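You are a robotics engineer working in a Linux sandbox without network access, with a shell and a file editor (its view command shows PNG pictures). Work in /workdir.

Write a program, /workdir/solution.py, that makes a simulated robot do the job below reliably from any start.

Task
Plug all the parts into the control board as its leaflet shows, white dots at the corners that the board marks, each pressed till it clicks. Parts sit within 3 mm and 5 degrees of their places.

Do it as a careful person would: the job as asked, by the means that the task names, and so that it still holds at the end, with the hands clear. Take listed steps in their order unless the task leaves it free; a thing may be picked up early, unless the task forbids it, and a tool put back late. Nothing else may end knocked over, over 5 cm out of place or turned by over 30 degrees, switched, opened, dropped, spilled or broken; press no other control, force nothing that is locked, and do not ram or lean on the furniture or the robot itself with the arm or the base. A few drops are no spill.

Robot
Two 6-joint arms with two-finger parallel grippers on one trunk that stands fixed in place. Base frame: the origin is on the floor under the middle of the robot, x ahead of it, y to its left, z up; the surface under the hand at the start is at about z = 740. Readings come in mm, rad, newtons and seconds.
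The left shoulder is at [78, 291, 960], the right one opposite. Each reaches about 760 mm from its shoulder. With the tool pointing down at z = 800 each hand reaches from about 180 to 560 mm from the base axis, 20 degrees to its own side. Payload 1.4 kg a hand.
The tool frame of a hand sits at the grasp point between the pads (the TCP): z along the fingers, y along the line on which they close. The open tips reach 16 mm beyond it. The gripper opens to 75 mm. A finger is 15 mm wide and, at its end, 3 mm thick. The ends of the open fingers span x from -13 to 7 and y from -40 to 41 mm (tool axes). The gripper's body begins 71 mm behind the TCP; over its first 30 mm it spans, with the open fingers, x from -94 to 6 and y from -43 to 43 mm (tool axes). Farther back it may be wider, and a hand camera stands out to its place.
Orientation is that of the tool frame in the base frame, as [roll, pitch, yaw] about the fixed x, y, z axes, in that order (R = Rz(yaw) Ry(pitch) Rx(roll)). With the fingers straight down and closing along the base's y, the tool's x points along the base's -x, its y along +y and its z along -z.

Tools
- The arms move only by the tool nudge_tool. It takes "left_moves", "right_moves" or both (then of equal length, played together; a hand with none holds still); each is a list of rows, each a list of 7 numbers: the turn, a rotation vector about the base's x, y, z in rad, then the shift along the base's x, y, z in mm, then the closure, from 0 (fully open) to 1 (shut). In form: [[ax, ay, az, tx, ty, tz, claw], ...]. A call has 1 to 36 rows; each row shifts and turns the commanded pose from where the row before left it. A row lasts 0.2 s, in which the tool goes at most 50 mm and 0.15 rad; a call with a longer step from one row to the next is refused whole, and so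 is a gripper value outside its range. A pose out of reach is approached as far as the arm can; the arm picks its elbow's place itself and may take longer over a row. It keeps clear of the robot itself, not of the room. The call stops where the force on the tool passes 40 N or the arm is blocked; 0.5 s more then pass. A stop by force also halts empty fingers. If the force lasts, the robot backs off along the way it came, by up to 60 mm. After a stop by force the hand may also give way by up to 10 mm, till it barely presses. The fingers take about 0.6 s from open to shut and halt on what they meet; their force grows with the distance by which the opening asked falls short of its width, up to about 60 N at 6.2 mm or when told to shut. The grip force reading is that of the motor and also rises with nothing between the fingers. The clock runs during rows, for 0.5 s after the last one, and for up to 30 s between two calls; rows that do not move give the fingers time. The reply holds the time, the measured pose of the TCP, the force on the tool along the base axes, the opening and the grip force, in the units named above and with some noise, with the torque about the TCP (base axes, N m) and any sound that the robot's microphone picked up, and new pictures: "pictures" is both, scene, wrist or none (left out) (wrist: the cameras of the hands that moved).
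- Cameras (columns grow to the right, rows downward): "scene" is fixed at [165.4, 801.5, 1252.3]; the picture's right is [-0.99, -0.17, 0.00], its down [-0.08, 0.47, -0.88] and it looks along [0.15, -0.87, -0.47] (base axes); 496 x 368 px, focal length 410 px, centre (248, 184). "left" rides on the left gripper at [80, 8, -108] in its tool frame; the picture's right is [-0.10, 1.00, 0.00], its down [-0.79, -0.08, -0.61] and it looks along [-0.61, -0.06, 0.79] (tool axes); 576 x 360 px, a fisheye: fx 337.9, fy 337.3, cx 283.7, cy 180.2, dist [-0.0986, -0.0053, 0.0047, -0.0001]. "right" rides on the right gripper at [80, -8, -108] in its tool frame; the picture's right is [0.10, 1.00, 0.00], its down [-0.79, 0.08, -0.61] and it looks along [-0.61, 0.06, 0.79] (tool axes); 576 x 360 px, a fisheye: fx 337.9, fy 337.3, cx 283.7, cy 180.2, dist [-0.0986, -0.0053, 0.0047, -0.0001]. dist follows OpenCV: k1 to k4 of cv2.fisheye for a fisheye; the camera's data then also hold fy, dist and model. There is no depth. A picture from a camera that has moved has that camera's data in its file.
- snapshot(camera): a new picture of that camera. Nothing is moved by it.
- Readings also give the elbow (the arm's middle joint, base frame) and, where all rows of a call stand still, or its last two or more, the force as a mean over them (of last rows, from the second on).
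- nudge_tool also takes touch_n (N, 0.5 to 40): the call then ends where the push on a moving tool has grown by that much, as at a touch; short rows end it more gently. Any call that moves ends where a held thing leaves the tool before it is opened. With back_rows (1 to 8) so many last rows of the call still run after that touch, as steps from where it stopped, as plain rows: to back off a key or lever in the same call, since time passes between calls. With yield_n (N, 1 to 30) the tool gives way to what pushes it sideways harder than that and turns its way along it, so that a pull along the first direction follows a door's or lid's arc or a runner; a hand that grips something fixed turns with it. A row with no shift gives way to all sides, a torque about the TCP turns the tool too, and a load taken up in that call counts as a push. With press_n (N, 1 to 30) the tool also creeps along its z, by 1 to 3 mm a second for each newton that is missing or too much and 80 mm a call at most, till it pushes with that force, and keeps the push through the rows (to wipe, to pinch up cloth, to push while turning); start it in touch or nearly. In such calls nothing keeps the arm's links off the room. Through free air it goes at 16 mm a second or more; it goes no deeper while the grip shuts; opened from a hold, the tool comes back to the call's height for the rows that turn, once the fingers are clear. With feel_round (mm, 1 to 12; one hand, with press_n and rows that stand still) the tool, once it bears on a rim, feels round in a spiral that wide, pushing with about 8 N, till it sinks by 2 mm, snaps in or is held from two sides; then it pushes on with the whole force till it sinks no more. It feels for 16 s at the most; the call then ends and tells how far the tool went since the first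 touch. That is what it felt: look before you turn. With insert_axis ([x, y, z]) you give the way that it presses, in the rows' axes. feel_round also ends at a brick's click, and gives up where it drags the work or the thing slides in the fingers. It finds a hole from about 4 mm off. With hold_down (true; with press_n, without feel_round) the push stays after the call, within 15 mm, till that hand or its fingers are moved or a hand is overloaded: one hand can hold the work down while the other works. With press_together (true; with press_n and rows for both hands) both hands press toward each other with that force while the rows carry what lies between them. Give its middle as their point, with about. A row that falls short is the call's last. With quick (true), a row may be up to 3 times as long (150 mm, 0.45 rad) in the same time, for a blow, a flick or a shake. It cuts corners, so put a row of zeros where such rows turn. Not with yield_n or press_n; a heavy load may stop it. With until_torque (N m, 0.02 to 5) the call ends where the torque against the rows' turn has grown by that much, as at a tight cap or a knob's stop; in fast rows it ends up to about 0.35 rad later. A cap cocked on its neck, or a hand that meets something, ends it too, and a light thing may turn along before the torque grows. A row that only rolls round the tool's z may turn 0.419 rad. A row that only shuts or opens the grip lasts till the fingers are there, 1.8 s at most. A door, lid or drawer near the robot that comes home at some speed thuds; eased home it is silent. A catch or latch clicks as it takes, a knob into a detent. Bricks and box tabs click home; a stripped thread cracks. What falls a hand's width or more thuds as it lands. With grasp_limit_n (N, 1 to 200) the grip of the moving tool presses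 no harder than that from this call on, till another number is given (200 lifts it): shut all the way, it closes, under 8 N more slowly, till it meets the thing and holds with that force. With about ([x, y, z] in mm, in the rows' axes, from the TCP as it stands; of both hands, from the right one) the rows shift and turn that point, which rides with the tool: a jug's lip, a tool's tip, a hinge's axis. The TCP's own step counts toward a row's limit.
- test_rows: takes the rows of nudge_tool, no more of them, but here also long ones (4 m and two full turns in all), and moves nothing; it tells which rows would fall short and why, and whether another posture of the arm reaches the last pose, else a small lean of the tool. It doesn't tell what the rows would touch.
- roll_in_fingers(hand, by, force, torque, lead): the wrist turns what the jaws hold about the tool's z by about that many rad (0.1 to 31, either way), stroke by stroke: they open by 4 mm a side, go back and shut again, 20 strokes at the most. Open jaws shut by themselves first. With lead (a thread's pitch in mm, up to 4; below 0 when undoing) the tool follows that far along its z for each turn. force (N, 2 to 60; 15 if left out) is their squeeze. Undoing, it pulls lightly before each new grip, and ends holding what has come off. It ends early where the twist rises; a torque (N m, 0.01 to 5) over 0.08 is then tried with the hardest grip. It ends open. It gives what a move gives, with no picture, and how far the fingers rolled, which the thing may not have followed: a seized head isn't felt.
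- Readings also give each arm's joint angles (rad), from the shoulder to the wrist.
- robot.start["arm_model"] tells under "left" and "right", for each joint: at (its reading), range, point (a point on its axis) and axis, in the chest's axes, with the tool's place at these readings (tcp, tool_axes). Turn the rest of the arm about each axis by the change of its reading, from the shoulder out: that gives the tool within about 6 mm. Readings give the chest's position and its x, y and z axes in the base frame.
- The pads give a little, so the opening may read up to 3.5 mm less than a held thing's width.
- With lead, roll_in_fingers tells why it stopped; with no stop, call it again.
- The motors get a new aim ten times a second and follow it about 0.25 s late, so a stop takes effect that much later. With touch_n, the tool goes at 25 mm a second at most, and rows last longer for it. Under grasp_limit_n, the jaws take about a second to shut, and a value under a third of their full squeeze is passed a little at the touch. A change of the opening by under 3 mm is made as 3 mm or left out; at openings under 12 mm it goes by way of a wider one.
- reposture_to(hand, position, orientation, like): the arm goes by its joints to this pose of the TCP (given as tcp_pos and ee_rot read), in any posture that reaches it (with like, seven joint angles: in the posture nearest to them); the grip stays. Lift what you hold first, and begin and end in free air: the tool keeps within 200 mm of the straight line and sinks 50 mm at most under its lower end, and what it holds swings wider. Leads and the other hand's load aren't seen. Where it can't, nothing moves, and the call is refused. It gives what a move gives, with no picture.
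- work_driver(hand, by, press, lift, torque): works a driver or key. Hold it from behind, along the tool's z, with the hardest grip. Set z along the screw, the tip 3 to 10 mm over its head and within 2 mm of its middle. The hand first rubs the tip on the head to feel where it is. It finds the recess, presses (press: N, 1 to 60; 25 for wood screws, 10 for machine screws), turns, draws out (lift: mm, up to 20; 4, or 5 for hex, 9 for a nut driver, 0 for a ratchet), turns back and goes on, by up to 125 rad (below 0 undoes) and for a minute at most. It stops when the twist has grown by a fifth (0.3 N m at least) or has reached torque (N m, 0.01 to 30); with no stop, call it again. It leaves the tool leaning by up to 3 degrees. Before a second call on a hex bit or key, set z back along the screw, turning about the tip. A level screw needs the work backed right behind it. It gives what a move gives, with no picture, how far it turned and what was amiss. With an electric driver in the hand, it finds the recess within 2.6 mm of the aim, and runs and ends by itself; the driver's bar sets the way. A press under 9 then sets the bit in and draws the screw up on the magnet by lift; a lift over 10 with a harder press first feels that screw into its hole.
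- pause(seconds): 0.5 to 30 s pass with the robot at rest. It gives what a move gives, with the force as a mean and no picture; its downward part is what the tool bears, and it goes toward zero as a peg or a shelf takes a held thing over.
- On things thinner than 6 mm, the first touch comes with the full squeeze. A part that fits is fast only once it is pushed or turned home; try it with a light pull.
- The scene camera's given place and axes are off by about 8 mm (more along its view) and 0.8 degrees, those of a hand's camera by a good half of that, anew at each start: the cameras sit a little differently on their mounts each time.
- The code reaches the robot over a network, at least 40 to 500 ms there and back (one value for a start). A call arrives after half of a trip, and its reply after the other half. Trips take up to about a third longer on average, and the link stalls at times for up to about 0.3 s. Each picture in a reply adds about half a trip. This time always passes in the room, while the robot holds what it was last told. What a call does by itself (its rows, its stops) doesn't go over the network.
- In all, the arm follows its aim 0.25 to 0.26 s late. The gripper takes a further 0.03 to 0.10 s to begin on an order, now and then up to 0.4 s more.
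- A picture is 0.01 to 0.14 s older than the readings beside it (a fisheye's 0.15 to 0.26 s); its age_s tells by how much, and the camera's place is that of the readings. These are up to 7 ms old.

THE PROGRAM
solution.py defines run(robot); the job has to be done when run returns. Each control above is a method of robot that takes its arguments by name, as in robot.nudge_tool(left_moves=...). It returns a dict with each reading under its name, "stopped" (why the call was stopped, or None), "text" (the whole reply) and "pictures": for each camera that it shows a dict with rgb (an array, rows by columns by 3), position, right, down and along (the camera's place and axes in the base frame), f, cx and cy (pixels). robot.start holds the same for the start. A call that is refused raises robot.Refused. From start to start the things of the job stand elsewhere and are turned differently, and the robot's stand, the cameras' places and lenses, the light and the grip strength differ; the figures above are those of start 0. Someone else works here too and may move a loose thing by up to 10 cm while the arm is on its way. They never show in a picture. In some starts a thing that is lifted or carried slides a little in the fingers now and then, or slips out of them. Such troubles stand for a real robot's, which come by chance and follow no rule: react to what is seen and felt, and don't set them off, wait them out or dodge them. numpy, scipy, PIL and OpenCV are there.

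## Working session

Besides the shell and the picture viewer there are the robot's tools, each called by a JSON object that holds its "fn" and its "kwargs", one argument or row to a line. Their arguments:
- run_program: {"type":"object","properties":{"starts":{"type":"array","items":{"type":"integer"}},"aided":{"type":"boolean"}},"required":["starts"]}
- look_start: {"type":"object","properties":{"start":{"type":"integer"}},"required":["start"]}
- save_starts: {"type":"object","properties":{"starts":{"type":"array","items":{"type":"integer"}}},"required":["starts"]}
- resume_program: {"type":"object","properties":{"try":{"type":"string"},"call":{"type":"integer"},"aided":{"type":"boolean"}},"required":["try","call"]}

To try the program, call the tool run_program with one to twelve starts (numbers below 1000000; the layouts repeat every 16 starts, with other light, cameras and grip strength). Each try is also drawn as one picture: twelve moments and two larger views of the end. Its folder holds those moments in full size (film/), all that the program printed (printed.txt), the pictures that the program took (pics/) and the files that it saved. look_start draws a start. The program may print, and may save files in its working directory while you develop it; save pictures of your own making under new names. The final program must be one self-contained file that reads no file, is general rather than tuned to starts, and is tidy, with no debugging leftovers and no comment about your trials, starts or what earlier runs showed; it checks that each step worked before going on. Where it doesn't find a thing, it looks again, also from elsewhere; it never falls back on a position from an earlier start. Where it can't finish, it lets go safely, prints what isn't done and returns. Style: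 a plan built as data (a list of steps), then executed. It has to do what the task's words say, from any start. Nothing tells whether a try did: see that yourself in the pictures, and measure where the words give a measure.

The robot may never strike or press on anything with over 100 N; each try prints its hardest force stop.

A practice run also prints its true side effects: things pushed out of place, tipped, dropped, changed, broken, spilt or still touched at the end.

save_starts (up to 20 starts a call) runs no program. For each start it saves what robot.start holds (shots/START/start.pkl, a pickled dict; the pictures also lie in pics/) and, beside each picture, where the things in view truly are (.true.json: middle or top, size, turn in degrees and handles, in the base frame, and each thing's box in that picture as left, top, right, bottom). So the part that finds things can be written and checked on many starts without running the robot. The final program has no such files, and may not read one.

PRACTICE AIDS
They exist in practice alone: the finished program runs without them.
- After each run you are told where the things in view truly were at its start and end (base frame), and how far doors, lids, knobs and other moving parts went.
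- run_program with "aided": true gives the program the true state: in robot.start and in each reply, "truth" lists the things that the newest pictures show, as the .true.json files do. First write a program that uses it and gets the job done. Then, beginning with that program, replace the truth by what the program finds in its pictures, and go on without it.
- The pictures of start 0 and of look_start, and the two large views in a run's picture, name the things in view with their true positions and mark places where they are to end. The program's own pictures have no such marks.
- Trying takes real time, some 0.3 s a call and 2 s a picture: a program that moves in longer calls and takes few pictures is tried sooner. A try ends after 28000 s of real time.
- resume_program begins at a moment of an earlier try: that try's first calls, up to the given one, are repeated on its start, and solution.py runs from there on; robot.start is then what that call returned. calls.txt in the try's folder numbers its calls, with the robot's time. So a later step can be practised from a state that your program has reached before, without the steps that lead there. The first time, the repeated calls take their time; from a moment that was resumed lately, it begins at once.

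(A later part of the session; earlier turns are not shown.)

```bash
cd /workdir; sed -n 901,1330p final.py
```

```text
def attitude(yaw, pitch):
    """Fingers down, leaned outward by the pitch and turned by the yaw."""
    return spin("z", yaw) @ spin("y", 180 - pitch)


def joints_for(side, tools):
    """Joint angles for tool poses in the base frame (one or a stack), elbow up; out of range where out of reach."""
    axes = tools[..., :3, :3]
    x, y, z = np.moveaxis(tools[..., :3, 3] - axes @ WRIST_TO_TOOL - SHOULDER[side], -1, 0)
    swing = np.arctan2(y, x)
    cos, sin = np.cos(swing)[..., None], np.sin(swing)[..., None]
    outward = cos * axes[..., 0, :] + sin * axes[..., 1, :]
    across = cos * axes[..., 1, :] - sin * axes[..., 0, :]
    pitch = np.arctan2(outward[..., 2], axes[..., 2, 2]) % (2 * np.pi)
    reach, height = np.hypot(x, y) - 20 - 74 * np.sin(pitch), z - 74 * np.cos(pitch)
    upper, fore = 264, np.hypot(60, 245)
    bend = (reach ** 2 + height ** 2 - upper ** 2 - fore ** 2) / (2 * upper * fore)
    bend = np.arccos(bend.clip(-1, 1))
    shoulder = np.arctan2(reach, height) - np.arctan2(fore * np.sin(bend), upper + fore * np.cos(bend))
    elbow = bend + np.arctan2(60, 245)
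    return np.stack([swing, shoulder, elbow, pitch - shoulder - elbow, np.arcsin(across[..., 2].clip(-1, 1)),
                     np.arctan2(across[..., 0], across[..., 1])], -1)


def slack(joints):
    """How far the tightest joint is from its end, in rad."""
    return np.minimum(joints - JOINT_LOW, JOINT_HIGH - joints).min(-1)


def chain(side, joints):
    """The frames of the six links and of the tool, for one set of joint angles or a stack."""
    frames, frame = [], pose(None, SHOULDER[side])
    for step, turning, angle in zip(JOINT_STEPS, JOINT_TURNS, np.transpose(joints)[..., None, None]):
        frame = frame @ (pose(None, step) + np.sin(angle) * turning + (1 - np.cos(angle)) * (turning @ turning))
        frames.append(frame)
    return frames + [frame @ pose(None, WRIST_TO_TOOL)]


def jacobian(side, joints, point):
    """How the tool turns and how a point of its frame moves with each joint, a column to each."""
    *links, tool = chain(side, joints)
    place = (tool[..., :3, :3] @ point[..., None])[..., 0] + tool[..., :3, 3]
    axes = np.array([link[..., :3, :3] @ axis for link, axis in zip(links, JOINT_AXES)])
    return np.moveaxis(np.concatenate([axes, np.cross(axes, place - np.array(links)[..., :3, 3])], -1), 0, -1)


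def deflection(side, joints, point, force):
    """How far the command must lead the soft joints for a point of the tool frame to press down with the force."""
    return -force * jacobian(side, joints, point)[..., 5, :] / 1000 / STIFFNESS


# ---------------------------------------------------------------- the hand's shape

FINGER_FRONT, FINGER_TIP = 6.4, 15.7
FINGER_SECTIONS = np.array([  # z, x of the sloping edge, y of the pad, y of the back
    (FINGER_TIP, -5.3, 0.3, 2.7), (-13.4, -28, 0.8, 7.5), (-38, -53, 2, 17.7), (-54, -90, 2.7, 24.3),
    (-66, -94, 3, 25)])
FINGER_OUTLINE = np.array([(6.4, 22.2, -48.7), (6.6, 7.5, -13.4), (6.4, 2.75, 14.7), (5.2, 0.65, 15.7),
                           (-5.3, 0.25, 14.6), (-19.3, 0.1, -3), (-35.9, 1.3, -21.4), (-45.7, 1.95, -31.8)])
WIDEST = 75.0


def finger_shape(sign):
    rings = [[(x, sign * y, z) for x in (FINGER_FRONT, edge) for y in (pad, back)]
             for z, edge, pad, back in FINGER_SECTIONS]
    return Shape([hull("black", a + b) for a, b in zip(rings, rings[1:])]
                 + [("black", (-94, 9), sorted((-45 * sign, 27 * sign)), (-100, -56))])


FINGERS = {sign: finger_shape(sign) for sign in (1, -1)}


def finger_bodies(tool, gap):
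    return [(shape, tool @ shift(y=sign * gap / 2)) for sign, shape in FINGERS.items()]


def nominal_mount(side):
    return shift(80, 8 * SIDE[side], -108) @ spin("z", 5.7 * SIDE[side]) @ spin("y", -37.6) @ spin("z", 90)


def outline_distance(rgb):
    """Signed distance from the outline of dark things, on a grid of quarter pixels."""
    grey = cv2.resize(blur(rgb.astype(np.float32).mean(2), 0.7), None, fx=4, fy=4, interpolation=cv2.INTER_CUBIC)
    low, high = cv2.erode(grey, np.ones((41, 41))), cv2.dilate(grey, np.ones((41, 41)))
    dark = np.where(high - low > 45, grey < (high + low) / 2, grey < 85).astype(np.uint8)
    return blur(cv2.distanceTransform(1 - dark, cv2.DIST_L2, 5) - cv2.distanceTransform(dark, cv2.DIST_L2, 5), 1.5) / 4


def fit_mount(side, lens, views):
    """The camera's pose on the hand, from (picture, gap) views of the fingers before a light wall.

    Also gives the misfit in pixels.
    """
    outline = np.concatenate([np.linspace(a, b, count + 2)[1:-1] for a, b, count in
                              zip(FINGER_OUTLINE, FINGER_OUTLINE[1:], (14, 8, 2, 4, 7, 7, 5))])
    fields = [(outline_distance(rgb), np.concatenate([(outline + (0, gap / 2, 0)) * (1, sign, 1) for sign in FINGERS]))
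              for rgb, gap in views]

    def mount(twist):
        return moved(nominal_mount(side), twist * np.repeat([DEG, 1], 3))

    def distances(twist, shifts):
        return np.concatenate([
            map_coordinates(field, (lens.project(carry(inverse(mount(twist)), points - shifts)) * 4 + 1.5).T[::-1],
                            order=1, mode="nearest") for field, points in fields])

    def misfit(twist):
        return np.r_[distances(twist, 0), twist * np.repeat([0.4, 0.04], 3)]

    shifts = np.array(list(itertools.product(range(-12, 13, 2), repeat=3)))
    order = np.argsort(np.abs(distances(np.zeros(6), shifts[:, None])).clip(0, 5).mean(0))
    fits = [least_squares(misfit, np.r_[0, 0, 0, start] + 0.01, loss="cauchy", f_scale=1) for start in shifts[order[:4]]]
    twist = least_squares(misfit, min(fits, key=lambda fit: fit.cost).x, loss="soft_l1", f_scale=0.3).x
    return mount(twist), np.percentile(np.abs(misfit(twist)), 80)


# ---------------------------------------------------------------- where the hand truly is

LINK_MASSES = ((1, 1.4, (0, 0, 130)), (2, 1.0, (-50, 0, 120)), (3, 0.85, (0, 0, 60)), (5, 0.9, (0, 0, 70)))


def gravity_load(side, joints):
    """The torque of the arm's weight on each joint, as a share of the usual one."""
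    frames, torques = chain(side, joints), np.zeros(6)
    for link, mass, centre in LINK_MASSES:
        for j in range(link + 1):
            lever = carry(frames[link], centre) - frames[j][:3, 3]
            torques[j] += frames[j][:3, :3] @ JOINT_AXES[j] @ (-lever[1], lever[0], 0) * mass / 100
    return torques / (1, 5, 4, 1, 1, 1)


class Calibration:
    """A Kalman filter that learns from pictures how a hand's true pose follows from its readings."""

    OFFSET, SAG, PLAY, LOCAL, STAND, FLANGE = (slice(6 * k, 6 * k + 6) for k in range(6))
    LOCAL_SPREAD = np.array([0.08, 0.1, 0.1, 0.2, 0.2, 0.2]) * DEG

    def __init__(self, side, bench_place):
        self.side = side
        self.stand = pose(None, SHOULDER[side] - bench_place)
        self.state, self.pictures = np.zeros(36), 0
        self.state[self.PLAY] = -0.08 * DEG
        self.spread = np.diag(np.r_[np.array([1.5, 1.5, 1.5, 5, 2.5, 2.5]) * DEG, [0.5 * DEG] * 6, [0.1 * DEG] * 6,
                                    self.LOCAL_SPREAD, [DEG] * 3, 60, 60, 5, [0.5 * DEG] * 3, [1.5] * 3] ** 2)

    def ends(self, state):
        """The base frame in the bench frame, and the true tool frame in the nominal one."""
        return (moved(self.stand, state[self.STAND]) @ pose(None, -SHOULDER[self.side]),
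                moved(np.eye(4), state[self.FLANGE]))

    def bench_place(self):
        return inverse(self.ends(self.state)[0])[:3, 3]

    def shoulder(self):
        return self.stand[:3, 3] + self.state[self.STAND][3:]

    def error(self, state, load, heading):
        return state[self.OFFSET] + state[self.SAG] * load + state[self.PLAY] * heading + state[self.LOCAL]

    def tool(self, joints, heading, state=None, load=None):
        state = self.state if state is None else state
        load = gravity_load(self.side, joints) if load is None else load
        base, flange = self.ends(state)
        return base @ chain(self.side, joints + self.error(state, load, heading))[-1] @ flange

    def true_joints(self, tools):
        base, flange = self.ends(self.state)
        return joints_for(self.side, inverse(base) @ tools @ inverse(flange))

    def readings(self, tool, heading):
        joints = self.true_joints(tool)
        return joints - self.error(self.state, gravity_load(self.side, joints - self.state[self.OFFSET]), heading)

    def travel(self, angle):
        """What a picture told about one posture holds less the farther the arm has moved since."""
        kept = np.ones(36)
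        kept[self.LOCAL] = np.exp(-0.03 - angle / 0.6)
        self.state *= kept
        self.spread *= np.outer(kept, kept)
        self.spread[self.LOCAL, self.LOCAL] += np.diag(self.LOCAL_SPREAD ** 2 * (1 - kept[self.LOCAL] ** 2))

    def linearise(self, joints, heading, mount, state):
        load = gravity_load(self.side, joints)
        camera = self.tool(joints, heading, state, load) @ mount
        slopes = [twist_between(camera, self.tool(joints, heading, state + step, load) @ mount) * 1e4
                  for step in np.eye(36) * 1e-4]
        return camera, np.array(slopes).T

    def learn(self, joints, heading, mount, seen, information):
        noise = np.linalg.inv(information + 1e-6 * np.eye(6)) + np.diag(np.repeat([0.03 * DEG, 0.15], 3) ** 2)
        state = self.state
        for _ in range(2):
            camera, slopes = self.linearise(joints, heading, mount, state)
            surprise = twist_between(camera, seen) + slopes @ (state - self.state)
            excess = surprise @ np.linalg.solve(slopes @ self.spread @ slopes.T + noise, surprise) / 20
            spread = self.spread.copy()
            spread[self.LOCAL, self.LOCAL] += np.diag(self.LOCAL_SPREAD ** 2) * max(excess - 1, 0) * 4
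            gain = spread @ slopes.T @ np.linalg.inv(slopes @ spread @ slopes.T + noise)
            state = self.state + gain @ surprise
        self.state, self.spread = state, spread - gain @ slopes @ spread
        self.spread, self.pictures = (self.spread + self.spread.T) / 2, self.pictures + 1


# ---------------------------------------------------------------- moving a hand

SCATTER = np.array([0.1, 0.16, 0.2, 0.18, 0.13, 0.14]) * DEG
JOINT_SETS = np.array(list(itertools.product((0, 1), repeat=6)))
USUAL_BENCH = np.array([480, 0, 748.0])


class Servo:
    """A Kalman filter that learns where an arm's command stands and by how much each joint trails it."""

    COMMAND, LOCAL = slice(0, 6), slice(6, 12)
    LOCAL_SPREAD = np.array([0.1, 0.13, 0.17, 0.17, 0.1, 0.12]) * DEG
    TERMS = np.array([  # mean and spread, in degrees, of: offset, sag under load, friction, friction under load
        ((0, 0, -0.3, -0.1, 0, 0), (0.1, 0.2, 0.25, 0.15, 0.1, 0.2)),
        ((0, -0.13, 0.2, -0.15, -0.7, 0), (0, 0.12, 0.2, 0.12, 0.5, 0)),
        ((0.23, 0.32, 0.6, 0.48, 0.52, 0.52), (0.07, 0.15, 0.15, 0.1, 0.06, 0.07)),
        ((0, 0.44, 0.03, 0.25, 0.4, 0), (0, 0.08, 0.08, 0.08, 0.3, 0))]) * DEG

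    def __init__(self, side, joints):
        self.side, self.state = side, np.r_[np.zeros(12), self.TERMS[:, 0].ravel()]
        self.spread = np.diag(np.r_[np.zeros(6), self.LOCAL_SPREAD, self.TERMS[:, 1].ravel()] ** 2)
        self.restart(joints, 0.2 * DEG)

    def slopes(self):
        """How the commanded joints change as the command turns about its own axes and shifts along the base's."""
        joints = joints_for(self.side, self.command)
        return np.linalg.solve(jacobian(self.side, joints, np.zeros(3)),
                               np.block([[self.command[:3, :3], np.zeros((3, 3))], [np.zeros((3, 3)), np.eye(3)]]))

    def restart(self, joints, spread):
        """The robot has set the command anew, to about these joints."""
        self.command = chain(self.side, joints)[-1]
        self.spread[self.COMMAND], self.spread[:, self.COMMAND] = 0, 0
        self.spread[self.COMMAND, self.COMMAND] = np.linalg.inv(self.slopes().T @ self.slopes()) * spread ** 2

    def terms(self, joints, heading):
        load = gravity_load(self.side, joints)
        return np.hstack([np.diag(term * np.ones(6)) for term in (0, 1, 1, load, heading, heading * np.abs(load))])

    def lead(self, joints, heading=0):
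        return self.terms(joints, heading) @ self.state

    def travel(self, angles):
        """What was learned about the friction at one place holds less the farther a joint has turned since."""
        kept = np.ones(len(self.state))
        kept[self.LOCAL] = np.exp(-np.abs(angles) / (4 * DEG))
        self.state *= kept
        self.spread *= np.outer(kept, kept)
        self.spread[self.LOCAL, self.LOCAL] += np.diag(self.LOCAL_SPREAD ** 2 * (1 - kept[self.LOCAL] ** 2))

    def learn(self, start, joints, heading):
        """Learns from joints that came to rest in free air. heading is 0 for those that were to stay at the start."""
        heading = np.where((heading == 0) & (np.abs(joints - start) > 0.15 * DEG), np.sign(joints - start), heading)
        slopes = self.terms(joints, heading)
        surprise = joints_for(self.side, self.command) - joints - slopes @ self.state
        stuck = np.abs(joints - start) < 0.1 * DEG
        used = (heading != 0) & ~(stuck & (surprise * heading < 0))
        self.spread[self.LOCAL, self.LOCAL] += np.diag((used & stuck) * surprise ** 2)
        slopes[:, self.COMMAND] = -self.slopes()
        slopes, surprise = slopes[used], surprise[used]
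        expected = slopes @ self.spread @ slopes.T + np.diag(SCATTER[used] ** 2)
        expected += np.diag(np.maximum(surprise ** 2 / 6 - expected.diagonal(), 0))
        gain = self.spread @ slopes.T @ np.linalg.inv(expected)
        self.state, self.spread = self.state + gain @ surprise, self.spread - gain @ expected @ gain.T
        self.command = shift(*self.state[3:6]) @ self.command @ pose(turn(self.state[:3]))
        self.state[self.COMMAND] = 0


class Hand:
    """One arm. Its command is kept ahead of the joints by what their friction swallows."""

    def __init__(self, robot, side):
        self.robot, self.side, self.other = robot, side, None
        self.lens = Lens(robot.start["pictures"][side])
        self.mount = nominal_mount(side)
        self.read(robot.start)
        self.calibration, self.servo, self.heading = Calibration(side, USUAL_BENCH), Servo(side, self.joints), np.zeros(6)
        self.closure, self.parked, self.clicked = 0.0, False, False
        self.load, self.first_grip, self.held_gap = None, None, 0.0

    def read(self, reply):
        self.reply = reply
        self.joints = joints_for(self.side, pose(Rotation.from_euler("xyz", reply[self.side + "_ee_rot"]).as_matrix(),
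                                                 reply[self.side + "_tcp_pos"]))
        self.gap = reply[self.side + "_finger_gap"]

    def tool(self):
        return self.calibration.tool(self.joints, self.heading)

    def readings(self, tool):
        return self.calibration.readings(tool, self.heading)

    def rows(self, commands):
        tools = [self.servo.command, *chain(self.side, commands)[-1]]
        return {self.side + "_moves": [[*map(float, twist_between(a, b)), float(self.closure)]
                                       for a, b in zip(tools, tools[1:])]}

    def call(self, commands, **options):
        """One call that leads the joints' command through these values. False if it was stopped or cut short."""
        before = self.joints
        self.read(self.robot.nudge_tool(**self.rows(commands), **options))
        self.calibration.travel(np.linalg.norm(self.joints - before))
        self.servo.travel(self.joints - before)
        self.clicked |= "snap" in str(self.reply.get("heard"))
        self.servo.command = chain(self.side, commands[-1])[-1]
        cut_short = "out of reach" in self.reply["text"]
        if cut_short:
            self.lose_track()
        if self.reply["stopped"]:
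            self.servo.restart(self.joints + np.clip((commands[-1] - self.joints) / 8, -0.6 * DEG, 0.6 * DEG), 0.6 * DEG)
            self.other.read(self.reply)
            self.other.servo.restart(self.other.joints, 0.2 * DEG)
        return not (self.reply["stopped"] or cut_short)

    def lose_track(self):
        """The command is not where it was thought to be: takes it to be near the joints.

        Rows do not move an arm that was pushed past a joint's end, so such an arm is first lifted back into range.
        """
        if slack(self.joints) < -0.02:
            joints = joints_for(self.side, shift(z=40) @ chain(self.side, self.joints)[-1])
            tool = chain(self.side, np.clip(joints, JOINT_LOW + 0.06, JOINT_HIGH - 0.06))[-1]
            self.read(self.robot.reposture_to(hand=self.side, position=tool[:3, 3].tolist(),
                                              orientation=Rotation.from_matrix(tool[:3, :3]).as_euler("xyz").tolist()))
        self.servo.restart(self.joints + self.servo.lead(self.joints, self.heading), 1.5 * DEG)

    def commanded(self):
        return joints_for(self.side, self.servo.command)

    def command(self, corners, rest, **options):
        """Goes through the joint commands, one row to each where the rows' limits allow, and rests for some rows."""
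        commands = []
        for start, end in zip([self.commanded(), *corners], corners):
            for count in itertools.count(1):
                tools = chain(self.side, np.linspace(start, end, count + 1))[-1]
                if (np.array([apart(a, b) for a, b in zip(tools, tools[1:])]) < (45, 8.3)).all():
                    break
            commands += list(np.linspace(start, end, count + 1)[1:])
        commands += [corners[-1]] * rest
        while len(commands) > 36:
            if not self.call(commands[:30]):
                return False
            commands = commands[30:]
        return self.call(commands, **options)

    def follow(self, path, rest=2, touching=False, **options):
        """Runs through joint readings. Unless it may end in touch, it learns from where the joints come to rest."""
        corners, first, moving = [], self.joints, np.zeros(6, bool)
        for last, joints in zip([first, *path], path):
            stepping = np.abs(joints - last) > 0.02 * DEG
            self.heading, moving = np.where(stepping, np.sign(joints - last), self.heading), moving | stepping
            corners.append(joints + self.servo.lead(joints, moving * self.heading))
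        if not self.command(corners, rest, **options):
            return False
        if rest and not touching and not self.joints[2] < min(STRETCHED, first[2] - 0.1):
            self.servo.learn(first, self.joints, moving * self.heading)
        return True

    def line(self, tool, step):
        """Joint readings along the straight line to the pose, about so many mm apart."""
        start = self.tool()
        twist = twist_between(start, tool)
        shares = np.linspace(0, 1, int(np.linalg.norm(twist * np.repeat([100, 1], 3)) / step) + 2)[1:]
        return [self.within_reach(moved(start, twist * share)) for share in shares]

    def glide(self, tool, step, **options):
        return self.follow(self.line(tool, step), **options)

    def within_reach(self, tool):
        """Joint readings for the pose, drawn in toward the shoulder if it is too far out."""
        shoulder = self.calibration.shoulder()
        for share in np.arange(0, 0.5, 0.005):
            joints = self.readings(shift(*share * (shoulder - tool[:3, 3])[:2]) @ tool)
            if joints[2] > JOINT_LOW[2] + 0.04:
                return np.clip(joints, JOINT_LOW + 0.02, JOINT_HIGH - 0.02)
        return self.joints

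    def aim(self, tool, point):
        """Joint readings that bring a point of the tool frame to where that pose has it.

        Joints stick and slip, so those whose help is worth less than their scatter stay as they are.
        """
        target = self.within_reach(tool)
        slopes = jacobian(self.side, target, point) * np.array([45, 45, 45, 1, 1, 0.6])[:, None]
        miss = slopes @ (target - self.joints)
        steps = np.linalg.pinv(slopes * JOINT_SETS[:, None], 1e-6) @ miss
        scatter = SCATTER * JOINT_SETS * np.where(np.abs(steps) > 0.6 * DEG, 0.7, 1.1)
        scatter[:, 2] *= np.interp(target[2] - STRETCHED, (0, 0.25), (3, 1))
        costs = ((steps @ slopes.T - miss) ** 2).sum(1) + scatter ** 2 @ (slopes ** 2).sum(0)
        return self.joints + steps[costs.argmin()]

    def approach(self, tool, point, rows, **options):
        """A short, exact move."""
        return self.follow(np.linspace(self.joints, self.aim(tool, point), rows + 1)[1:], **options)

    def pushing(self, joints, point, force):
        """The command that aims at the joint readings and presses down there, at a point of the tool frame."""
        return joints + self.servo.lead(joints) + deflection(
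            self.side, joints + self.calibration.state[Calibration.OFFSET], point, force)

    def can_push(self, point, force):
        command = self.pushing(self.joints, point, force)
        return slack(command) > 0.01 and "fall short" not in self.robot.test_rows(**self.rows([command]))["text"]

    def push(self, joints, point, forces, **options):
        return self.command([self.pushing(joints, point, force) for force in forces], 2, **options)

    def open_to(self, gap, rows=4, **options):
        self.closure = float(np.clip(1 - gap / WIDEST, 0, 1))
        self.call([self.commanded()] * rows, **options)

    def picture(self):
        return self.reply["pictures"][self.side]["rgb"]

    def view(self, bodies):
        return View(self.shots()[0], self.tool() @ self.mount, bodies)

    def shots(self):
        """The newest picture without the fingers, and without the load as well."""
        load = [(self.load.kind.shape, self.load.grip)] if self.load else []
        drawing = draw(self.lens, self.mount, finger_bodies(np.eye(4), self.gap) + load, (0, 0, *self.lens.size), 1)
        body = drawing.body[drawing.face]
        inside = self.lens.grid(1)[0][..., 2] > 0.5
        fingers, held = np.uint8((body == 0) | (body == 1)), np.uint8(body == 2)
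        clear = inside & (cv2.dilate(fingers, np.ones((4, 4))) == 0)
```

```bash
cd /workdir; sed -n 1331,1700p final.py
```

```text
        return [Shot(self.lens, self.picture(), mask) for mask in (clear, clear & (cv2.dilate(held, np.ones((13, 13))) == 0))]


# ---------------------------------------------------------------- what the hand must keep clear of

CLUTTER = Shape([("void", (-183, 102), (327, 560), (TABLE, 24)), cylinder("void", -120, 385, 52, 0, 42),
                 cylinder("void", -20, 390, 28, 0, 68), cylinder("void", -20, 490, 48, 0, 120),
                 cylinder("void", -125, 485, 28, 0, 78), ("void", (-160, 95), (-560, -338), (TABLE, 35)),
                 ("void", (150, 330), (-560, -318), (TABLE, 60)), ("void", (175, 330), (335, 560), (TABLE, 50))])
TRUNK = Shape([("void", (-200, 164), (-470, 470), (0, 856)), cylinder("void", 60, 300, 110, 0, 1000),
               cylinder("void", 60, -300, 110, 0, 1000)])


def leaflet(loose):
    """Steps that enclose the leaning leaflet wherever it stands; it is behind every loose part."""
    solids = []
    for y in range(-260, 330, 30):
        foot = max([175] + [x + 28 for x, beside, _ in loose if abs(beside - y - 15) < 65])
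        solids += [("void", (foot + z / 2, 400), (y, y + 30), (0, z + 20)) for z in range(0, 260, 20)]
    return Shape(solids)


def hand_points():
    """Rows of x, y, z in the tool frame, the shares of the shut and open gap to add to y, and 1 if far from the tips."""
    rows = []
    for z in (*np.arange(FINGER_TIP, -14, -3.5), *np.arange(-18, -60, -6)):
        edge, pad, back = (np.interp(-z, -FINGER_SECTIONS[:, 0], column) for column in FINGER_SECTIONS.T[1:])
        for x, sign in itertools.product(np.linspace(FINGER_FRONT, edge, 4 if z == FINGER_TIP else 2), (0.5, -0.5)):
            rows += [(x, 2 * sign * back, z, 0, sign, z < -37), (x, sign, z, sign, 0, z < -37)]
    body = [(x, y, z) for x in (-94, 7) for y in range(-44, 45, 11) for z in (-62, -85)]
    camera = [(x, y, z) for y in (-18, 0, 18)
              for x, z in ((76, -107), (90, -96), (105, -112), (102, -124), (81, -140), (50, -115), (20, -120))]
    wrist = [(86 * np.cos(angle) - 44, 86 * np.sin(angle), -155) for angle in np.arange(-150, 151, 30) * DEG + np.pi]
    return np.array(rows + [(*point, 0, 0, 1) for point in body + camera + wrist], np.float32)


HAND = hand_points()
FAR = HAND[:, 5] > 0


def hand_at(tools, shut, opened):
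    """The hand's points for a stack of tool poses and gaps, as x, y and z arrays."""
    tools = np.asarray(tools, np.float32)
    spread = np.float32(np.multiply.outer(shut, HAND[:, 3]) + np.multiply.outer(opened, HAND[:, 4]))
    return np.moveaxis(tools[:, :3, :3] @ HAND[:, :3].T + tools[:, :3, 3:] + tools[:, :3, 1:2] * spread[..., None, :], 1, 0)


def height_risk(tight, wide):
    """The cost of the hand's points being so high over the tight and the wide height maps."""
    terms = ((tight[:, ~FAR], (0.4, 2.5), 1.0, np.inf), (wide[:, ~FAR], (-3, 1.5), 1.0, 1.0),
             (tight[:, FAR], (2, 10), 1.5, np.inf), (wide[:, FAR], (-5, 6), 1.0, 1.0))
    return sum(np.interp(heights.min(1), span, (cost, 0), left=beyond) for heights, span, cost, beyond in terms)


class Terrain:
    """Height maps in tenths of a mm, grown sideways by a tight and a wide margin, for the tips and for the rest."""

    MARGINS, LOW, SIZE = (1.5, 4, 5, 12), np.array([-520, -620]), (940, 1240)

    def __init__(self, bodies):
        self.maps = np.full((len(self.MARGINS), *self.SIZE), TABLE * 10, np.int16)
        solids = [points for shape, frame in bodies for points in carry(frame, shape.lattice)]
        for points in sorted(solids, key=lambda points: points[:, 2].max()):
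            outline = cv2.convexHull(np.int32((points[:, :2] - self.LOW)[:, ::-1] * 16).copy())
            for heights, margin in zip(self.maps, self.MARGINS):
                cv2.fillConvexPoly(heights, outline, int(points[:, 2].max() * 10), shift=4)
                cv2.polylines(heights, [outline], True, int(points[:, 2].max() * 10), int(2 * margin) - 1, shift=4)

    def height(self, level, x, y):
        row, column = (np.clip(k - (low - 0.5), 0, size - 1).astype(np.int32)
                       for k, low, size in zip((x, y), np.float32(self.LOW), self.SIZE))
        return self.maps.ravel()[(level * self.SIZE[0] + row) * self.SIZE[1] + column] * np.float32(0.1)

    def risk(self, tools, shut, opened):
        x, y, z = hand_at(tools, shut, opened)
        return height_risk(z - self.height(2 * FAR, x, y), z - self.height(2 * FAR + 1, x, y))

    def headroom(self, tools, gap, load):
        """For each pose, the least height over the widest map of the hand and of the points that it holds."""
        x, y, z = np.concatenate([hand_at(tools, gap, gap),
                                  np.moveaxis(tools[:, :3, :3] @ load.T + tools[:, :3, 3:], 1, 0)], -1)
        return (z - self.height(3, x, y)).min(1)

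    def free_spots(self, radius, count):
        """Level places on the mat with so much room round them, spread out and chiefly near the robot."""
        busy = np.uint8(np.abs(self.maps[0]) > 5)
        room = cv2.distanceTransform(1 - busy, cv2.DIST_L2, 3)[::5, ::5]
        places = np.argwhere(room > radius) * 5 + self.LOW
        merit = np.minimum(room[room > radius], radius + 25) - 0.05 * np.abs(places - (-120, 0)) @ (2, 1)
        merit[(np.abs(places - (-10, 0)) > (145, 275)).any(1)] = -np.inf
        spots = []
        while len(spots) < count and len(merit) and merit.max() > -np.inf:
            spots.append(places[merit.argmax()])
            merit[np.linalg.norm(places - spots[-1], axis=1) < 45] = -np.inf
        return spots


# ---------------------------------------------------------------- ways to hold a part

Grasps = namedtuple("Grasps", "tool width opening cost lever")
FINGER_SLOPE = np.array([-29.1, 22.7]) / np.hypot(29.1, 22.7)


def grasps_across(kind, axis):
    """For each direction of the fingers, all sound grasps that close along one axis of the part."""
    across = np.delete(np.eye(3), axis, 0)
    cells = np.stack(np.meshgrid(*[np.arange(low + 0.5, high) for low, high in
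                                   zip(across @ kind.low, across @ kind.high)]), -1).reshape(-1, 2) @ across
    inside = np.delete((cells[:, None] >= kind.shape.low) & (cells[:, None] <= kind.shape.high), axis, 2).all(2)
    cells, inside = cells[inside.any(1)], inside[inside.any(1)]
    faces = [np.where(inside, ends[:, axis], -99).max(1).astype(np.float32)
             for ends in (kind.shape.high, -kind.shape.low)]
    offsets = np.stack(np.meshgrid(np.arange(-9, 13.6, 1.5), np.arange(-15, 9.1, 1.5)), -1).reshape(-1, 2)
    for sign, angle in itertools.product((1, -1), np.arange(0, 360, 5) * DEG):
        closing, along = sign * np.eye(3)[axis], np.array([np.cos(angle), np.sin(angle)]) @ across
        axes = np.stack([np.cross(closing, along), closing, along], 1)
        origins = kind.middle + (offsets - (0, 4)) @ axes[:, ::2].T
        x, z = (np.float32(cells @ axes[:, k] - (origins @ axes[:, k])[:, None]) for k in (0, 2))
        outside = np.maximum(np.maximum(x - FINGER_FRONT, z - FINGER_TIP),
                             (x + 5.3) * np.float32(FINGER_SLOPE[0]) + (z - FINGER_TIP) * np.float32(FINGER_SLOPE[1]))
        ends = [np.where(outside < 2.2, face, -99).max(1) for face in faces]
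        contact = (outside < -0.3) & (faces[0] > ends[0][:, None] - 1.1) & (faces[1] > ends[1][:, None] - 1.1)
        area = contact.sum(1)
        sound = area > 24
        if not sound.any():
            continue
        centres = contact[sound] @ cells / area[sound, None]
        tools = np.tile(pose(axes), (sound.sum(), 1, 1))
        tools[:, :3, 3] = origins[sound]
        tools[:, axis, 3] = centres[:, axis] = (ends[0] - ends[1])[sound] / 2
        opening = 2 * np.maximum(kind.high[axis] - tools[:, axis, 3], tools[:, axis, 3] - kind.low[axis]) + 9
        cost = 45 / area[sound] + 0.04 * np.linalg.norm(centres - kind.middle, axis=1) + 0.6 * (axis == 2)
        yield Grasps(tools, (ends[0] + ends[1])[sound], opening, cost, np.linalg.norm(centres[:, :2], axis=1))


@functools.cache
def grasps_for(kind, lean):
    """Of each direction, the grasps that are best while the tips stay over one or two floors of the part.

    lean is empty or, for a part that leans on something, the row of its pose that gives heights.
    """
    floors = [(rest[2, :3], (kind.corners @ rest[2, :3]).min() + step) for rest in RESTS.values() for step in (0, RIM + 0.5)]
    floors += [(np.array(lean[:3]), level - lean[3]) for level in (TABLE, TABLE / 2, 0, RIM / 2, RIM) if lean]
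    chosen = []
    for axis in range(3):
        for grasps in grasps_across(kind, axis):
            tips = grasps.tool[:, :3, :3] @ np.array([(FINGER_FRONT, 0, FINGER_TIP), (-5.3, 0, FINGER_TIP)]).T
            tips += grasps.tool[:, :3, 3:]
            risks = [np.interp((up @ tips).min(1) - level, (0.4, 2.5), (1, 0), left=np.inf) for up, level in floors
                     if up @ grasps.tool[0, :3, 2] < -0.5]
            totals = [grasps.cost + a + b for a, b in itertools.combinations_with_replacement(risks, 2)]
            best = sorted({total.argmin() for total in totals if total.min() < np.inf})
            chosen.append([column[best] for column in grasps])
    return Grasps(*map(np.concatenate, zip(*chosen)))


# ---------------------------------------------------------------- planning the way of one part

Transfer = namedtuple("Transfer", "hand grasp skew target final cost pick_cost")
HOVER = 35.0
REGRASP = 3.0
AWKWARD = 2.0
FIRM = 23
SKEWS = (0, 8, -8, 16, -16, 24, -24, 32, -32, 40, -40)


def joint_cost(hand, tools):
    joints = hand.calibration.true_joints(tools) - hand.calibration.state[Calibration.OFFSET]
    return (np.interp(slack(joints), (0.05, 0.2), (1, 0), left=np.inf)
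            + np.interp(joints[..., 2], (0.45, STRETCHED, 0.9), (4, 0.8, 0)))


def command_cost(hand, tools, gaps, points, force):
    """The cost of the commands that press with the force at these poses, by how near to being refused they come."""
    joints = hand.calibration.true_joints(tools)
    joints += (deflection(hand.side, joints, points, force) if force else 0) - hand.calibration.state[Calibration.OFFSET]
    x, _, z = hand_at(chain(hand.side, joints)[-1], gaps, gaps)
    room = np.maximum(x - TRUNK.high[0, 0], z - TRUNK.high[0, 2] - 15)[:, HAND[:, 2] > -150].min(1)
    return np.interp(room, (3, 13), (1, 0), left=np.inf) + np.where(slack(joints) > 0.03, 0, np.inf)


class Route:
    """Finds the cheapest chain of grasps and stops on the mat that takes a part to its socket."""

    def __init__(self, part, hands, terrain):
        self.kind, self.frame, self.hands, self.terrain = part.kind, part.frame, hands, terrain
        self.leaning = laid_flat(part.kind, part.frame) is None
        self.grasps = grasps_for(part.kind, tuple(part.frame[2].round(2)) * self.leaning)

    def reach(self, frames):
        """Rough costs of holding a part at poses with a common up side: a row each, by hand and grasp."""
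        grasps, costs = self.grasps, np.full((len(frames), len(self.hands), len(self.grasps.cost)), np.inf, np.float32)
        tools = frames[0] @ grasps.tool
        steep = np.flatnonzero((tools[:, 2, 2] < -0.5) & (np.abs(tools[:, 2, 1]) < 0.65))
        if len(frames) > 1:
            heights = hand_at(tools[steep], grasps.width[steep], grasps.opening[steep])[2]
            risks = height_risk(heights, heights)
            steep, risks = steep[risks < np.inf], risks[risks < np.inf]
        for k, hand in enumerate(self.hands):
            for first in range(0, len(frames), 12):
                costs[first:first + 12, k, steep] = (joint_cost(hand, frames[first:first + 12, None] @ grasps.tool[steep])
                                                     + (risks if len(frames) > 1 else 0))
        return costs.reshape(len(frames), -1)

    def holds(self, frame, opening, force=0):
        """Exact costs of holding a part at one pose and pressing it down with the force, by hand and grasp."""
        costs = self.reach(frame[None]).reshape(len(self.hands), -1)
        usable = np.flatnonzero(costs.min(0) < np.inf)
        tools = frame @ self.grasps.tool[usable]
        costs[:, usable] += self.terrain.risk(tools, self.grasps.width[usable], opening[usable])
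        for row, hand in zip(costs, self.hands):
            usable = np.flatnonzero(row < np.inf)
            tools, plugs = frame @ self.grasps.tool[usable], np.linalg.inv(self.grasps.tool[usable])[:, :3, 3]
            row[usable] += (0.3 * joint_cost(hand, shift(z=HOVER) @ tools)
                            + command_cost(hand, tools, opening[usable], plugs, force))
        return costs.ravel()

    def stops(self, faces):
        """Poses in which the part can be put down on the mat, what each costs, and their rough costs of holding.

        A part that leans may also be put down as it is, to tip onto a face by itself.
        """
        kind, poses, costs, table = self.kind, [], [], []
        spots = self.terrain.free_spots(np.linalg.norm(kind.high - kind.low) / 2 + 3, 12)
        lean = pose(self.frame[:3, :3])
        for rest in [RESTS[face] for face in faces] + [lean] * self.leaning if spots else ():
            frames = np.array([kind.resting(spin("z", yaw) @ rest, *spot, 0) for spot in spots for yaw in range(0, 360, 15)])
            base = carry(frames[0], kind.points)
            base = base[base[:, 2] < 1.2]
            stance = min(cv2.minAreaRect(np.float32(base[:, :2]))[1]) + 2.6
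            wobble = 2.5 if rest is lean else 4 * np.clip(kind.centre(frames[0])[2] / stance - 1, 0, 2) ** 2
            poses += list(frames)
            costs += [REGRASP + wobble] * len(frames)
            table.append(self.reach(frames))
        return poses, np.float32(costs), np.concatenate(table) if table else np.zeros((0, 0), np.float32)

    def picks(self):
        """By hand and grasp: the cost of picking the part up, the turn that the fingers give it, and their opening.

        They turn it only where no grasp as it lies is an easy one.
        """
        costs, openings = [], []
        for skew in SKEWS:
            turned = skewed(self.kind, self.frame, skew)
            tools = turned @ self.grasps.tool
            across = ((carry(self.frame, self.kind.corners) - tools[:, None, :3, 3]) @ tools[:, :3, 1:2])[..., 0]
            openings.append(np.maximum(2 * np.abs(across).max(1) + 7, self.grasps.opening))
            costs.append(self.holds(turned, openings[-1]) + (1.5 + abs(skew) / 10) * (skew != 0))
            if np.min(costs) < 1.5:
                break
        best, each = np.argmin(costs, 0), np.arange(len(costs[0]))
        return np.min(costs, 0), np.array(SKEWS)[best], np.tile(openings, len(self.hands))[best, each]

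    def first_transfer(self, picks, goals, flops, direct):
        """The first transfer of the best chain from one of the picks to one of the goals, or None.

        Grasps like those of the transfers that flopped cost more. Unless it may be direct, the chain has a stop.
        """
        grasps, count = self.grasps, len(self.grasps.cost)
        own = np.float32([grasps.cost + sum(2.0 * (flop.hand is hand) * (grasps.tool[:, :3, 2] @ flop.grasp.tool[:3, 2] > 0.96)
                                            * (grasps.tool[:, :3, 1] @ flop.grasp.tool[:3, 1] > 0.9) for flop in flops)
                          for hand in self.hands]).ravel()
        start, skews, openings = picks
        pressing = 0.12 * grasps.lever + 1.2 * (1 + grasps.tool[:, 2, 2]) + grasps.cost
        endings = np.array([self.holds(goal, grasps.width + 4, FIRM) for goal in goals]) + np.tile(pressing, len(self.hands))
        finish = np.float32(endings.min(0) + own)
        best = (start + finish).argmin()
        total, target = start[best] + finish[best] if direct else np.inf, None
        for faces in (("upright", "back"), ("upright", "back", "front", "left", "right")):
            if total > (finish.min() + start.min() + REGRASP + 0.5 if len(faces) == 2 else 22):
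                total, best, target = min((total, best, target), self.with_stops(start, finish, own, faces),
                                          key=lambda option: option[0])
        if total == np.inf:
            return None
        grasp = Grasps(*(column[best % count] for column in grasps))._replace(opening=openings[best])
        return Transfer(self.hands[best // count], grasp, skews[best],
                        goals[endings[:, best].argmin()] if target is None else target, target is None, total, start[best])

    def with_stops(self, start, finish, own, faces):
        """Cost, first grasp and first stop of the best chain with up to three stops."""
        poses, costs, table = self.stops(faces)
        used = np.flatnonzero(table.min(0, initial=np.inf) < np.inf)
        table, exact = table[:, used], set()
        while len(used):
            chains, holding = [], finish[used]
            for _ in range(3):
                onward = table + holding
                regrasps = onward.argmin(1)
                placing = table + (onward.min(1) + costs)[:, None]
                chains.append((regrasps, placing.argmin(0), placing.min(0) + own[used]))
                holding = chains[-1][2]
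            totals = start[used] + [chain[2] for chain in chains]
            depth, first = np.unravel_index(totals.argmin(), totals.shape)
            if totals.min() == np.inf:
                break
            stops, grasp = [], first
            for regrasps, places, _ in chains[depth::-1]:
                stops.append(places[grasp])
                grasp = regrasps[stops[-1]]
            if exact.issuperset(stops):
                return totals.min(), used[first], poses[stops[0]]
            for stop in {near for stop in stops for near in range(stop // 6 * 6, stop // 6 * 6 + 6)} - exact:
                table[stop] = self.holds(poses[stop], self.grasps.opening)[used]
                exact.add(stop)
        return np.inf, 0, None


# ---------------------------------------------------------------- raking in a part that lies too far out

Stroke = namedtuple("Stroke", "hand tool way cost")
RAKE = np.array([-2, 0, FINGER_TIP])
RAKINGS = np.array(list(itertools.product(range(-30, 31, 15), range(20, 56, 5), (-90, -60, 0, 60, 90))))
RAKING_POSES = np.array([attitude(yaw, pitch) @ spin("z", roll) @ shift(*-RAKE) for yaw, pitch, roll in RAKINGS])


def distance_out(hand, places):
    return np.linalg.norm((places - hand.calibration.shoulder())[..., :2], axis=-1)


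def strokes(hands, terrain, points):
    """Strokes of the shut fingers that draw a thing with these surface points nearer, by its far upper edge.

    A thing behind the mat does not climb it, but is squared up against its edge.
    """
    lengths, centre, shut = np.arange(5, 61, 5), points.mean(0), np.zeros(len(RAKINGS))
    for bearing in range(-100, 101, 10):
        outward = spin("z", bearing)[:3, 0]
        x, y, _ = np.moveaxis(points - lengths[:, None, None] * outward, -1, 0)
        centres = centre - lengths[:, None] * outward
        gains = np.subtract(*(np.min([distance_out(hand, places) for hand in hands], 0) for places in (centre, centres)))
        level = ground_height(*centres.T[:2]) <= ground_height(*centre[:2])
        free = np.logical_and.accumulate((terrain.height(0, x, y) < 1).all(1) & level) & (gains > 8)
        if not free.any():
            continue
        merits = np.where(free, gains / 10 - 3 * (np.abs(terrain.height(3, x, y)) > 1).mean(1), -np.inf)
        way = -lengths[merits.argmax()] * outward
        depth, height = (points - centre) @ outward, points[:, 2]
        edge = (depth + 1.5 * height).argmax()
        place = centre + (depth[edge] + 8) * outward
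        place[2] = max(height[edge] - 6, ground_height(*place[:2]) + 4.5)
        tools = shift(*place) @ spin("z", bearing) @ RAKING_POSES
        ends = [shift(*way * share) @ tools for share in (0, 0.5, 1)]
        risks = np.max([terrain.risk(end, shut, shut) for end in ends], 0)
        for hand in hands:
            costs = (2 * risks + joint_cost(hand, ends[0]) + joint_cost(hand, ends[2]) - merits.max()
                     + np.abs(RAKINGS[:, 0]) / 30 + 0.5 * (1 - np.abs(RAKINGS[:, 2]) / 90))
            if costs.min() < np.inf:
                yield Stroke(hand, tools[costs.argmin()], way, costs.min())


# ---------------------------------------------------------------- getting about and looking

ATTITUDES = np.array([(yaw, pitch) for yaw in range(-130, 131, 10) for pitch in range(-30, 51, 5)])
ATTITUDE_POSES = np.array([attitude(*angles) for angles in ATTITUDES])
SURVEY = [(0, 40, -40), (130, 90, 0), (110, 290, 0), (-10, 230, -70), (-130, 310, -60), (-140, 100, -90)]


class Trouble(Exception):
    """Something did not go as planned."""


class Part:
    """A part, its pose on the bench (None while it is lost) and, while it is held, its pose in the hand."""

    def __init__(self, kind):
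        self.kind, self.frame, self.grip, self.seat = kind, None, None, None
        self.flops, self.searches, self.strokes = [], 0, 0

    def centre(self):
        return self.kind.centre(self.frame)
```

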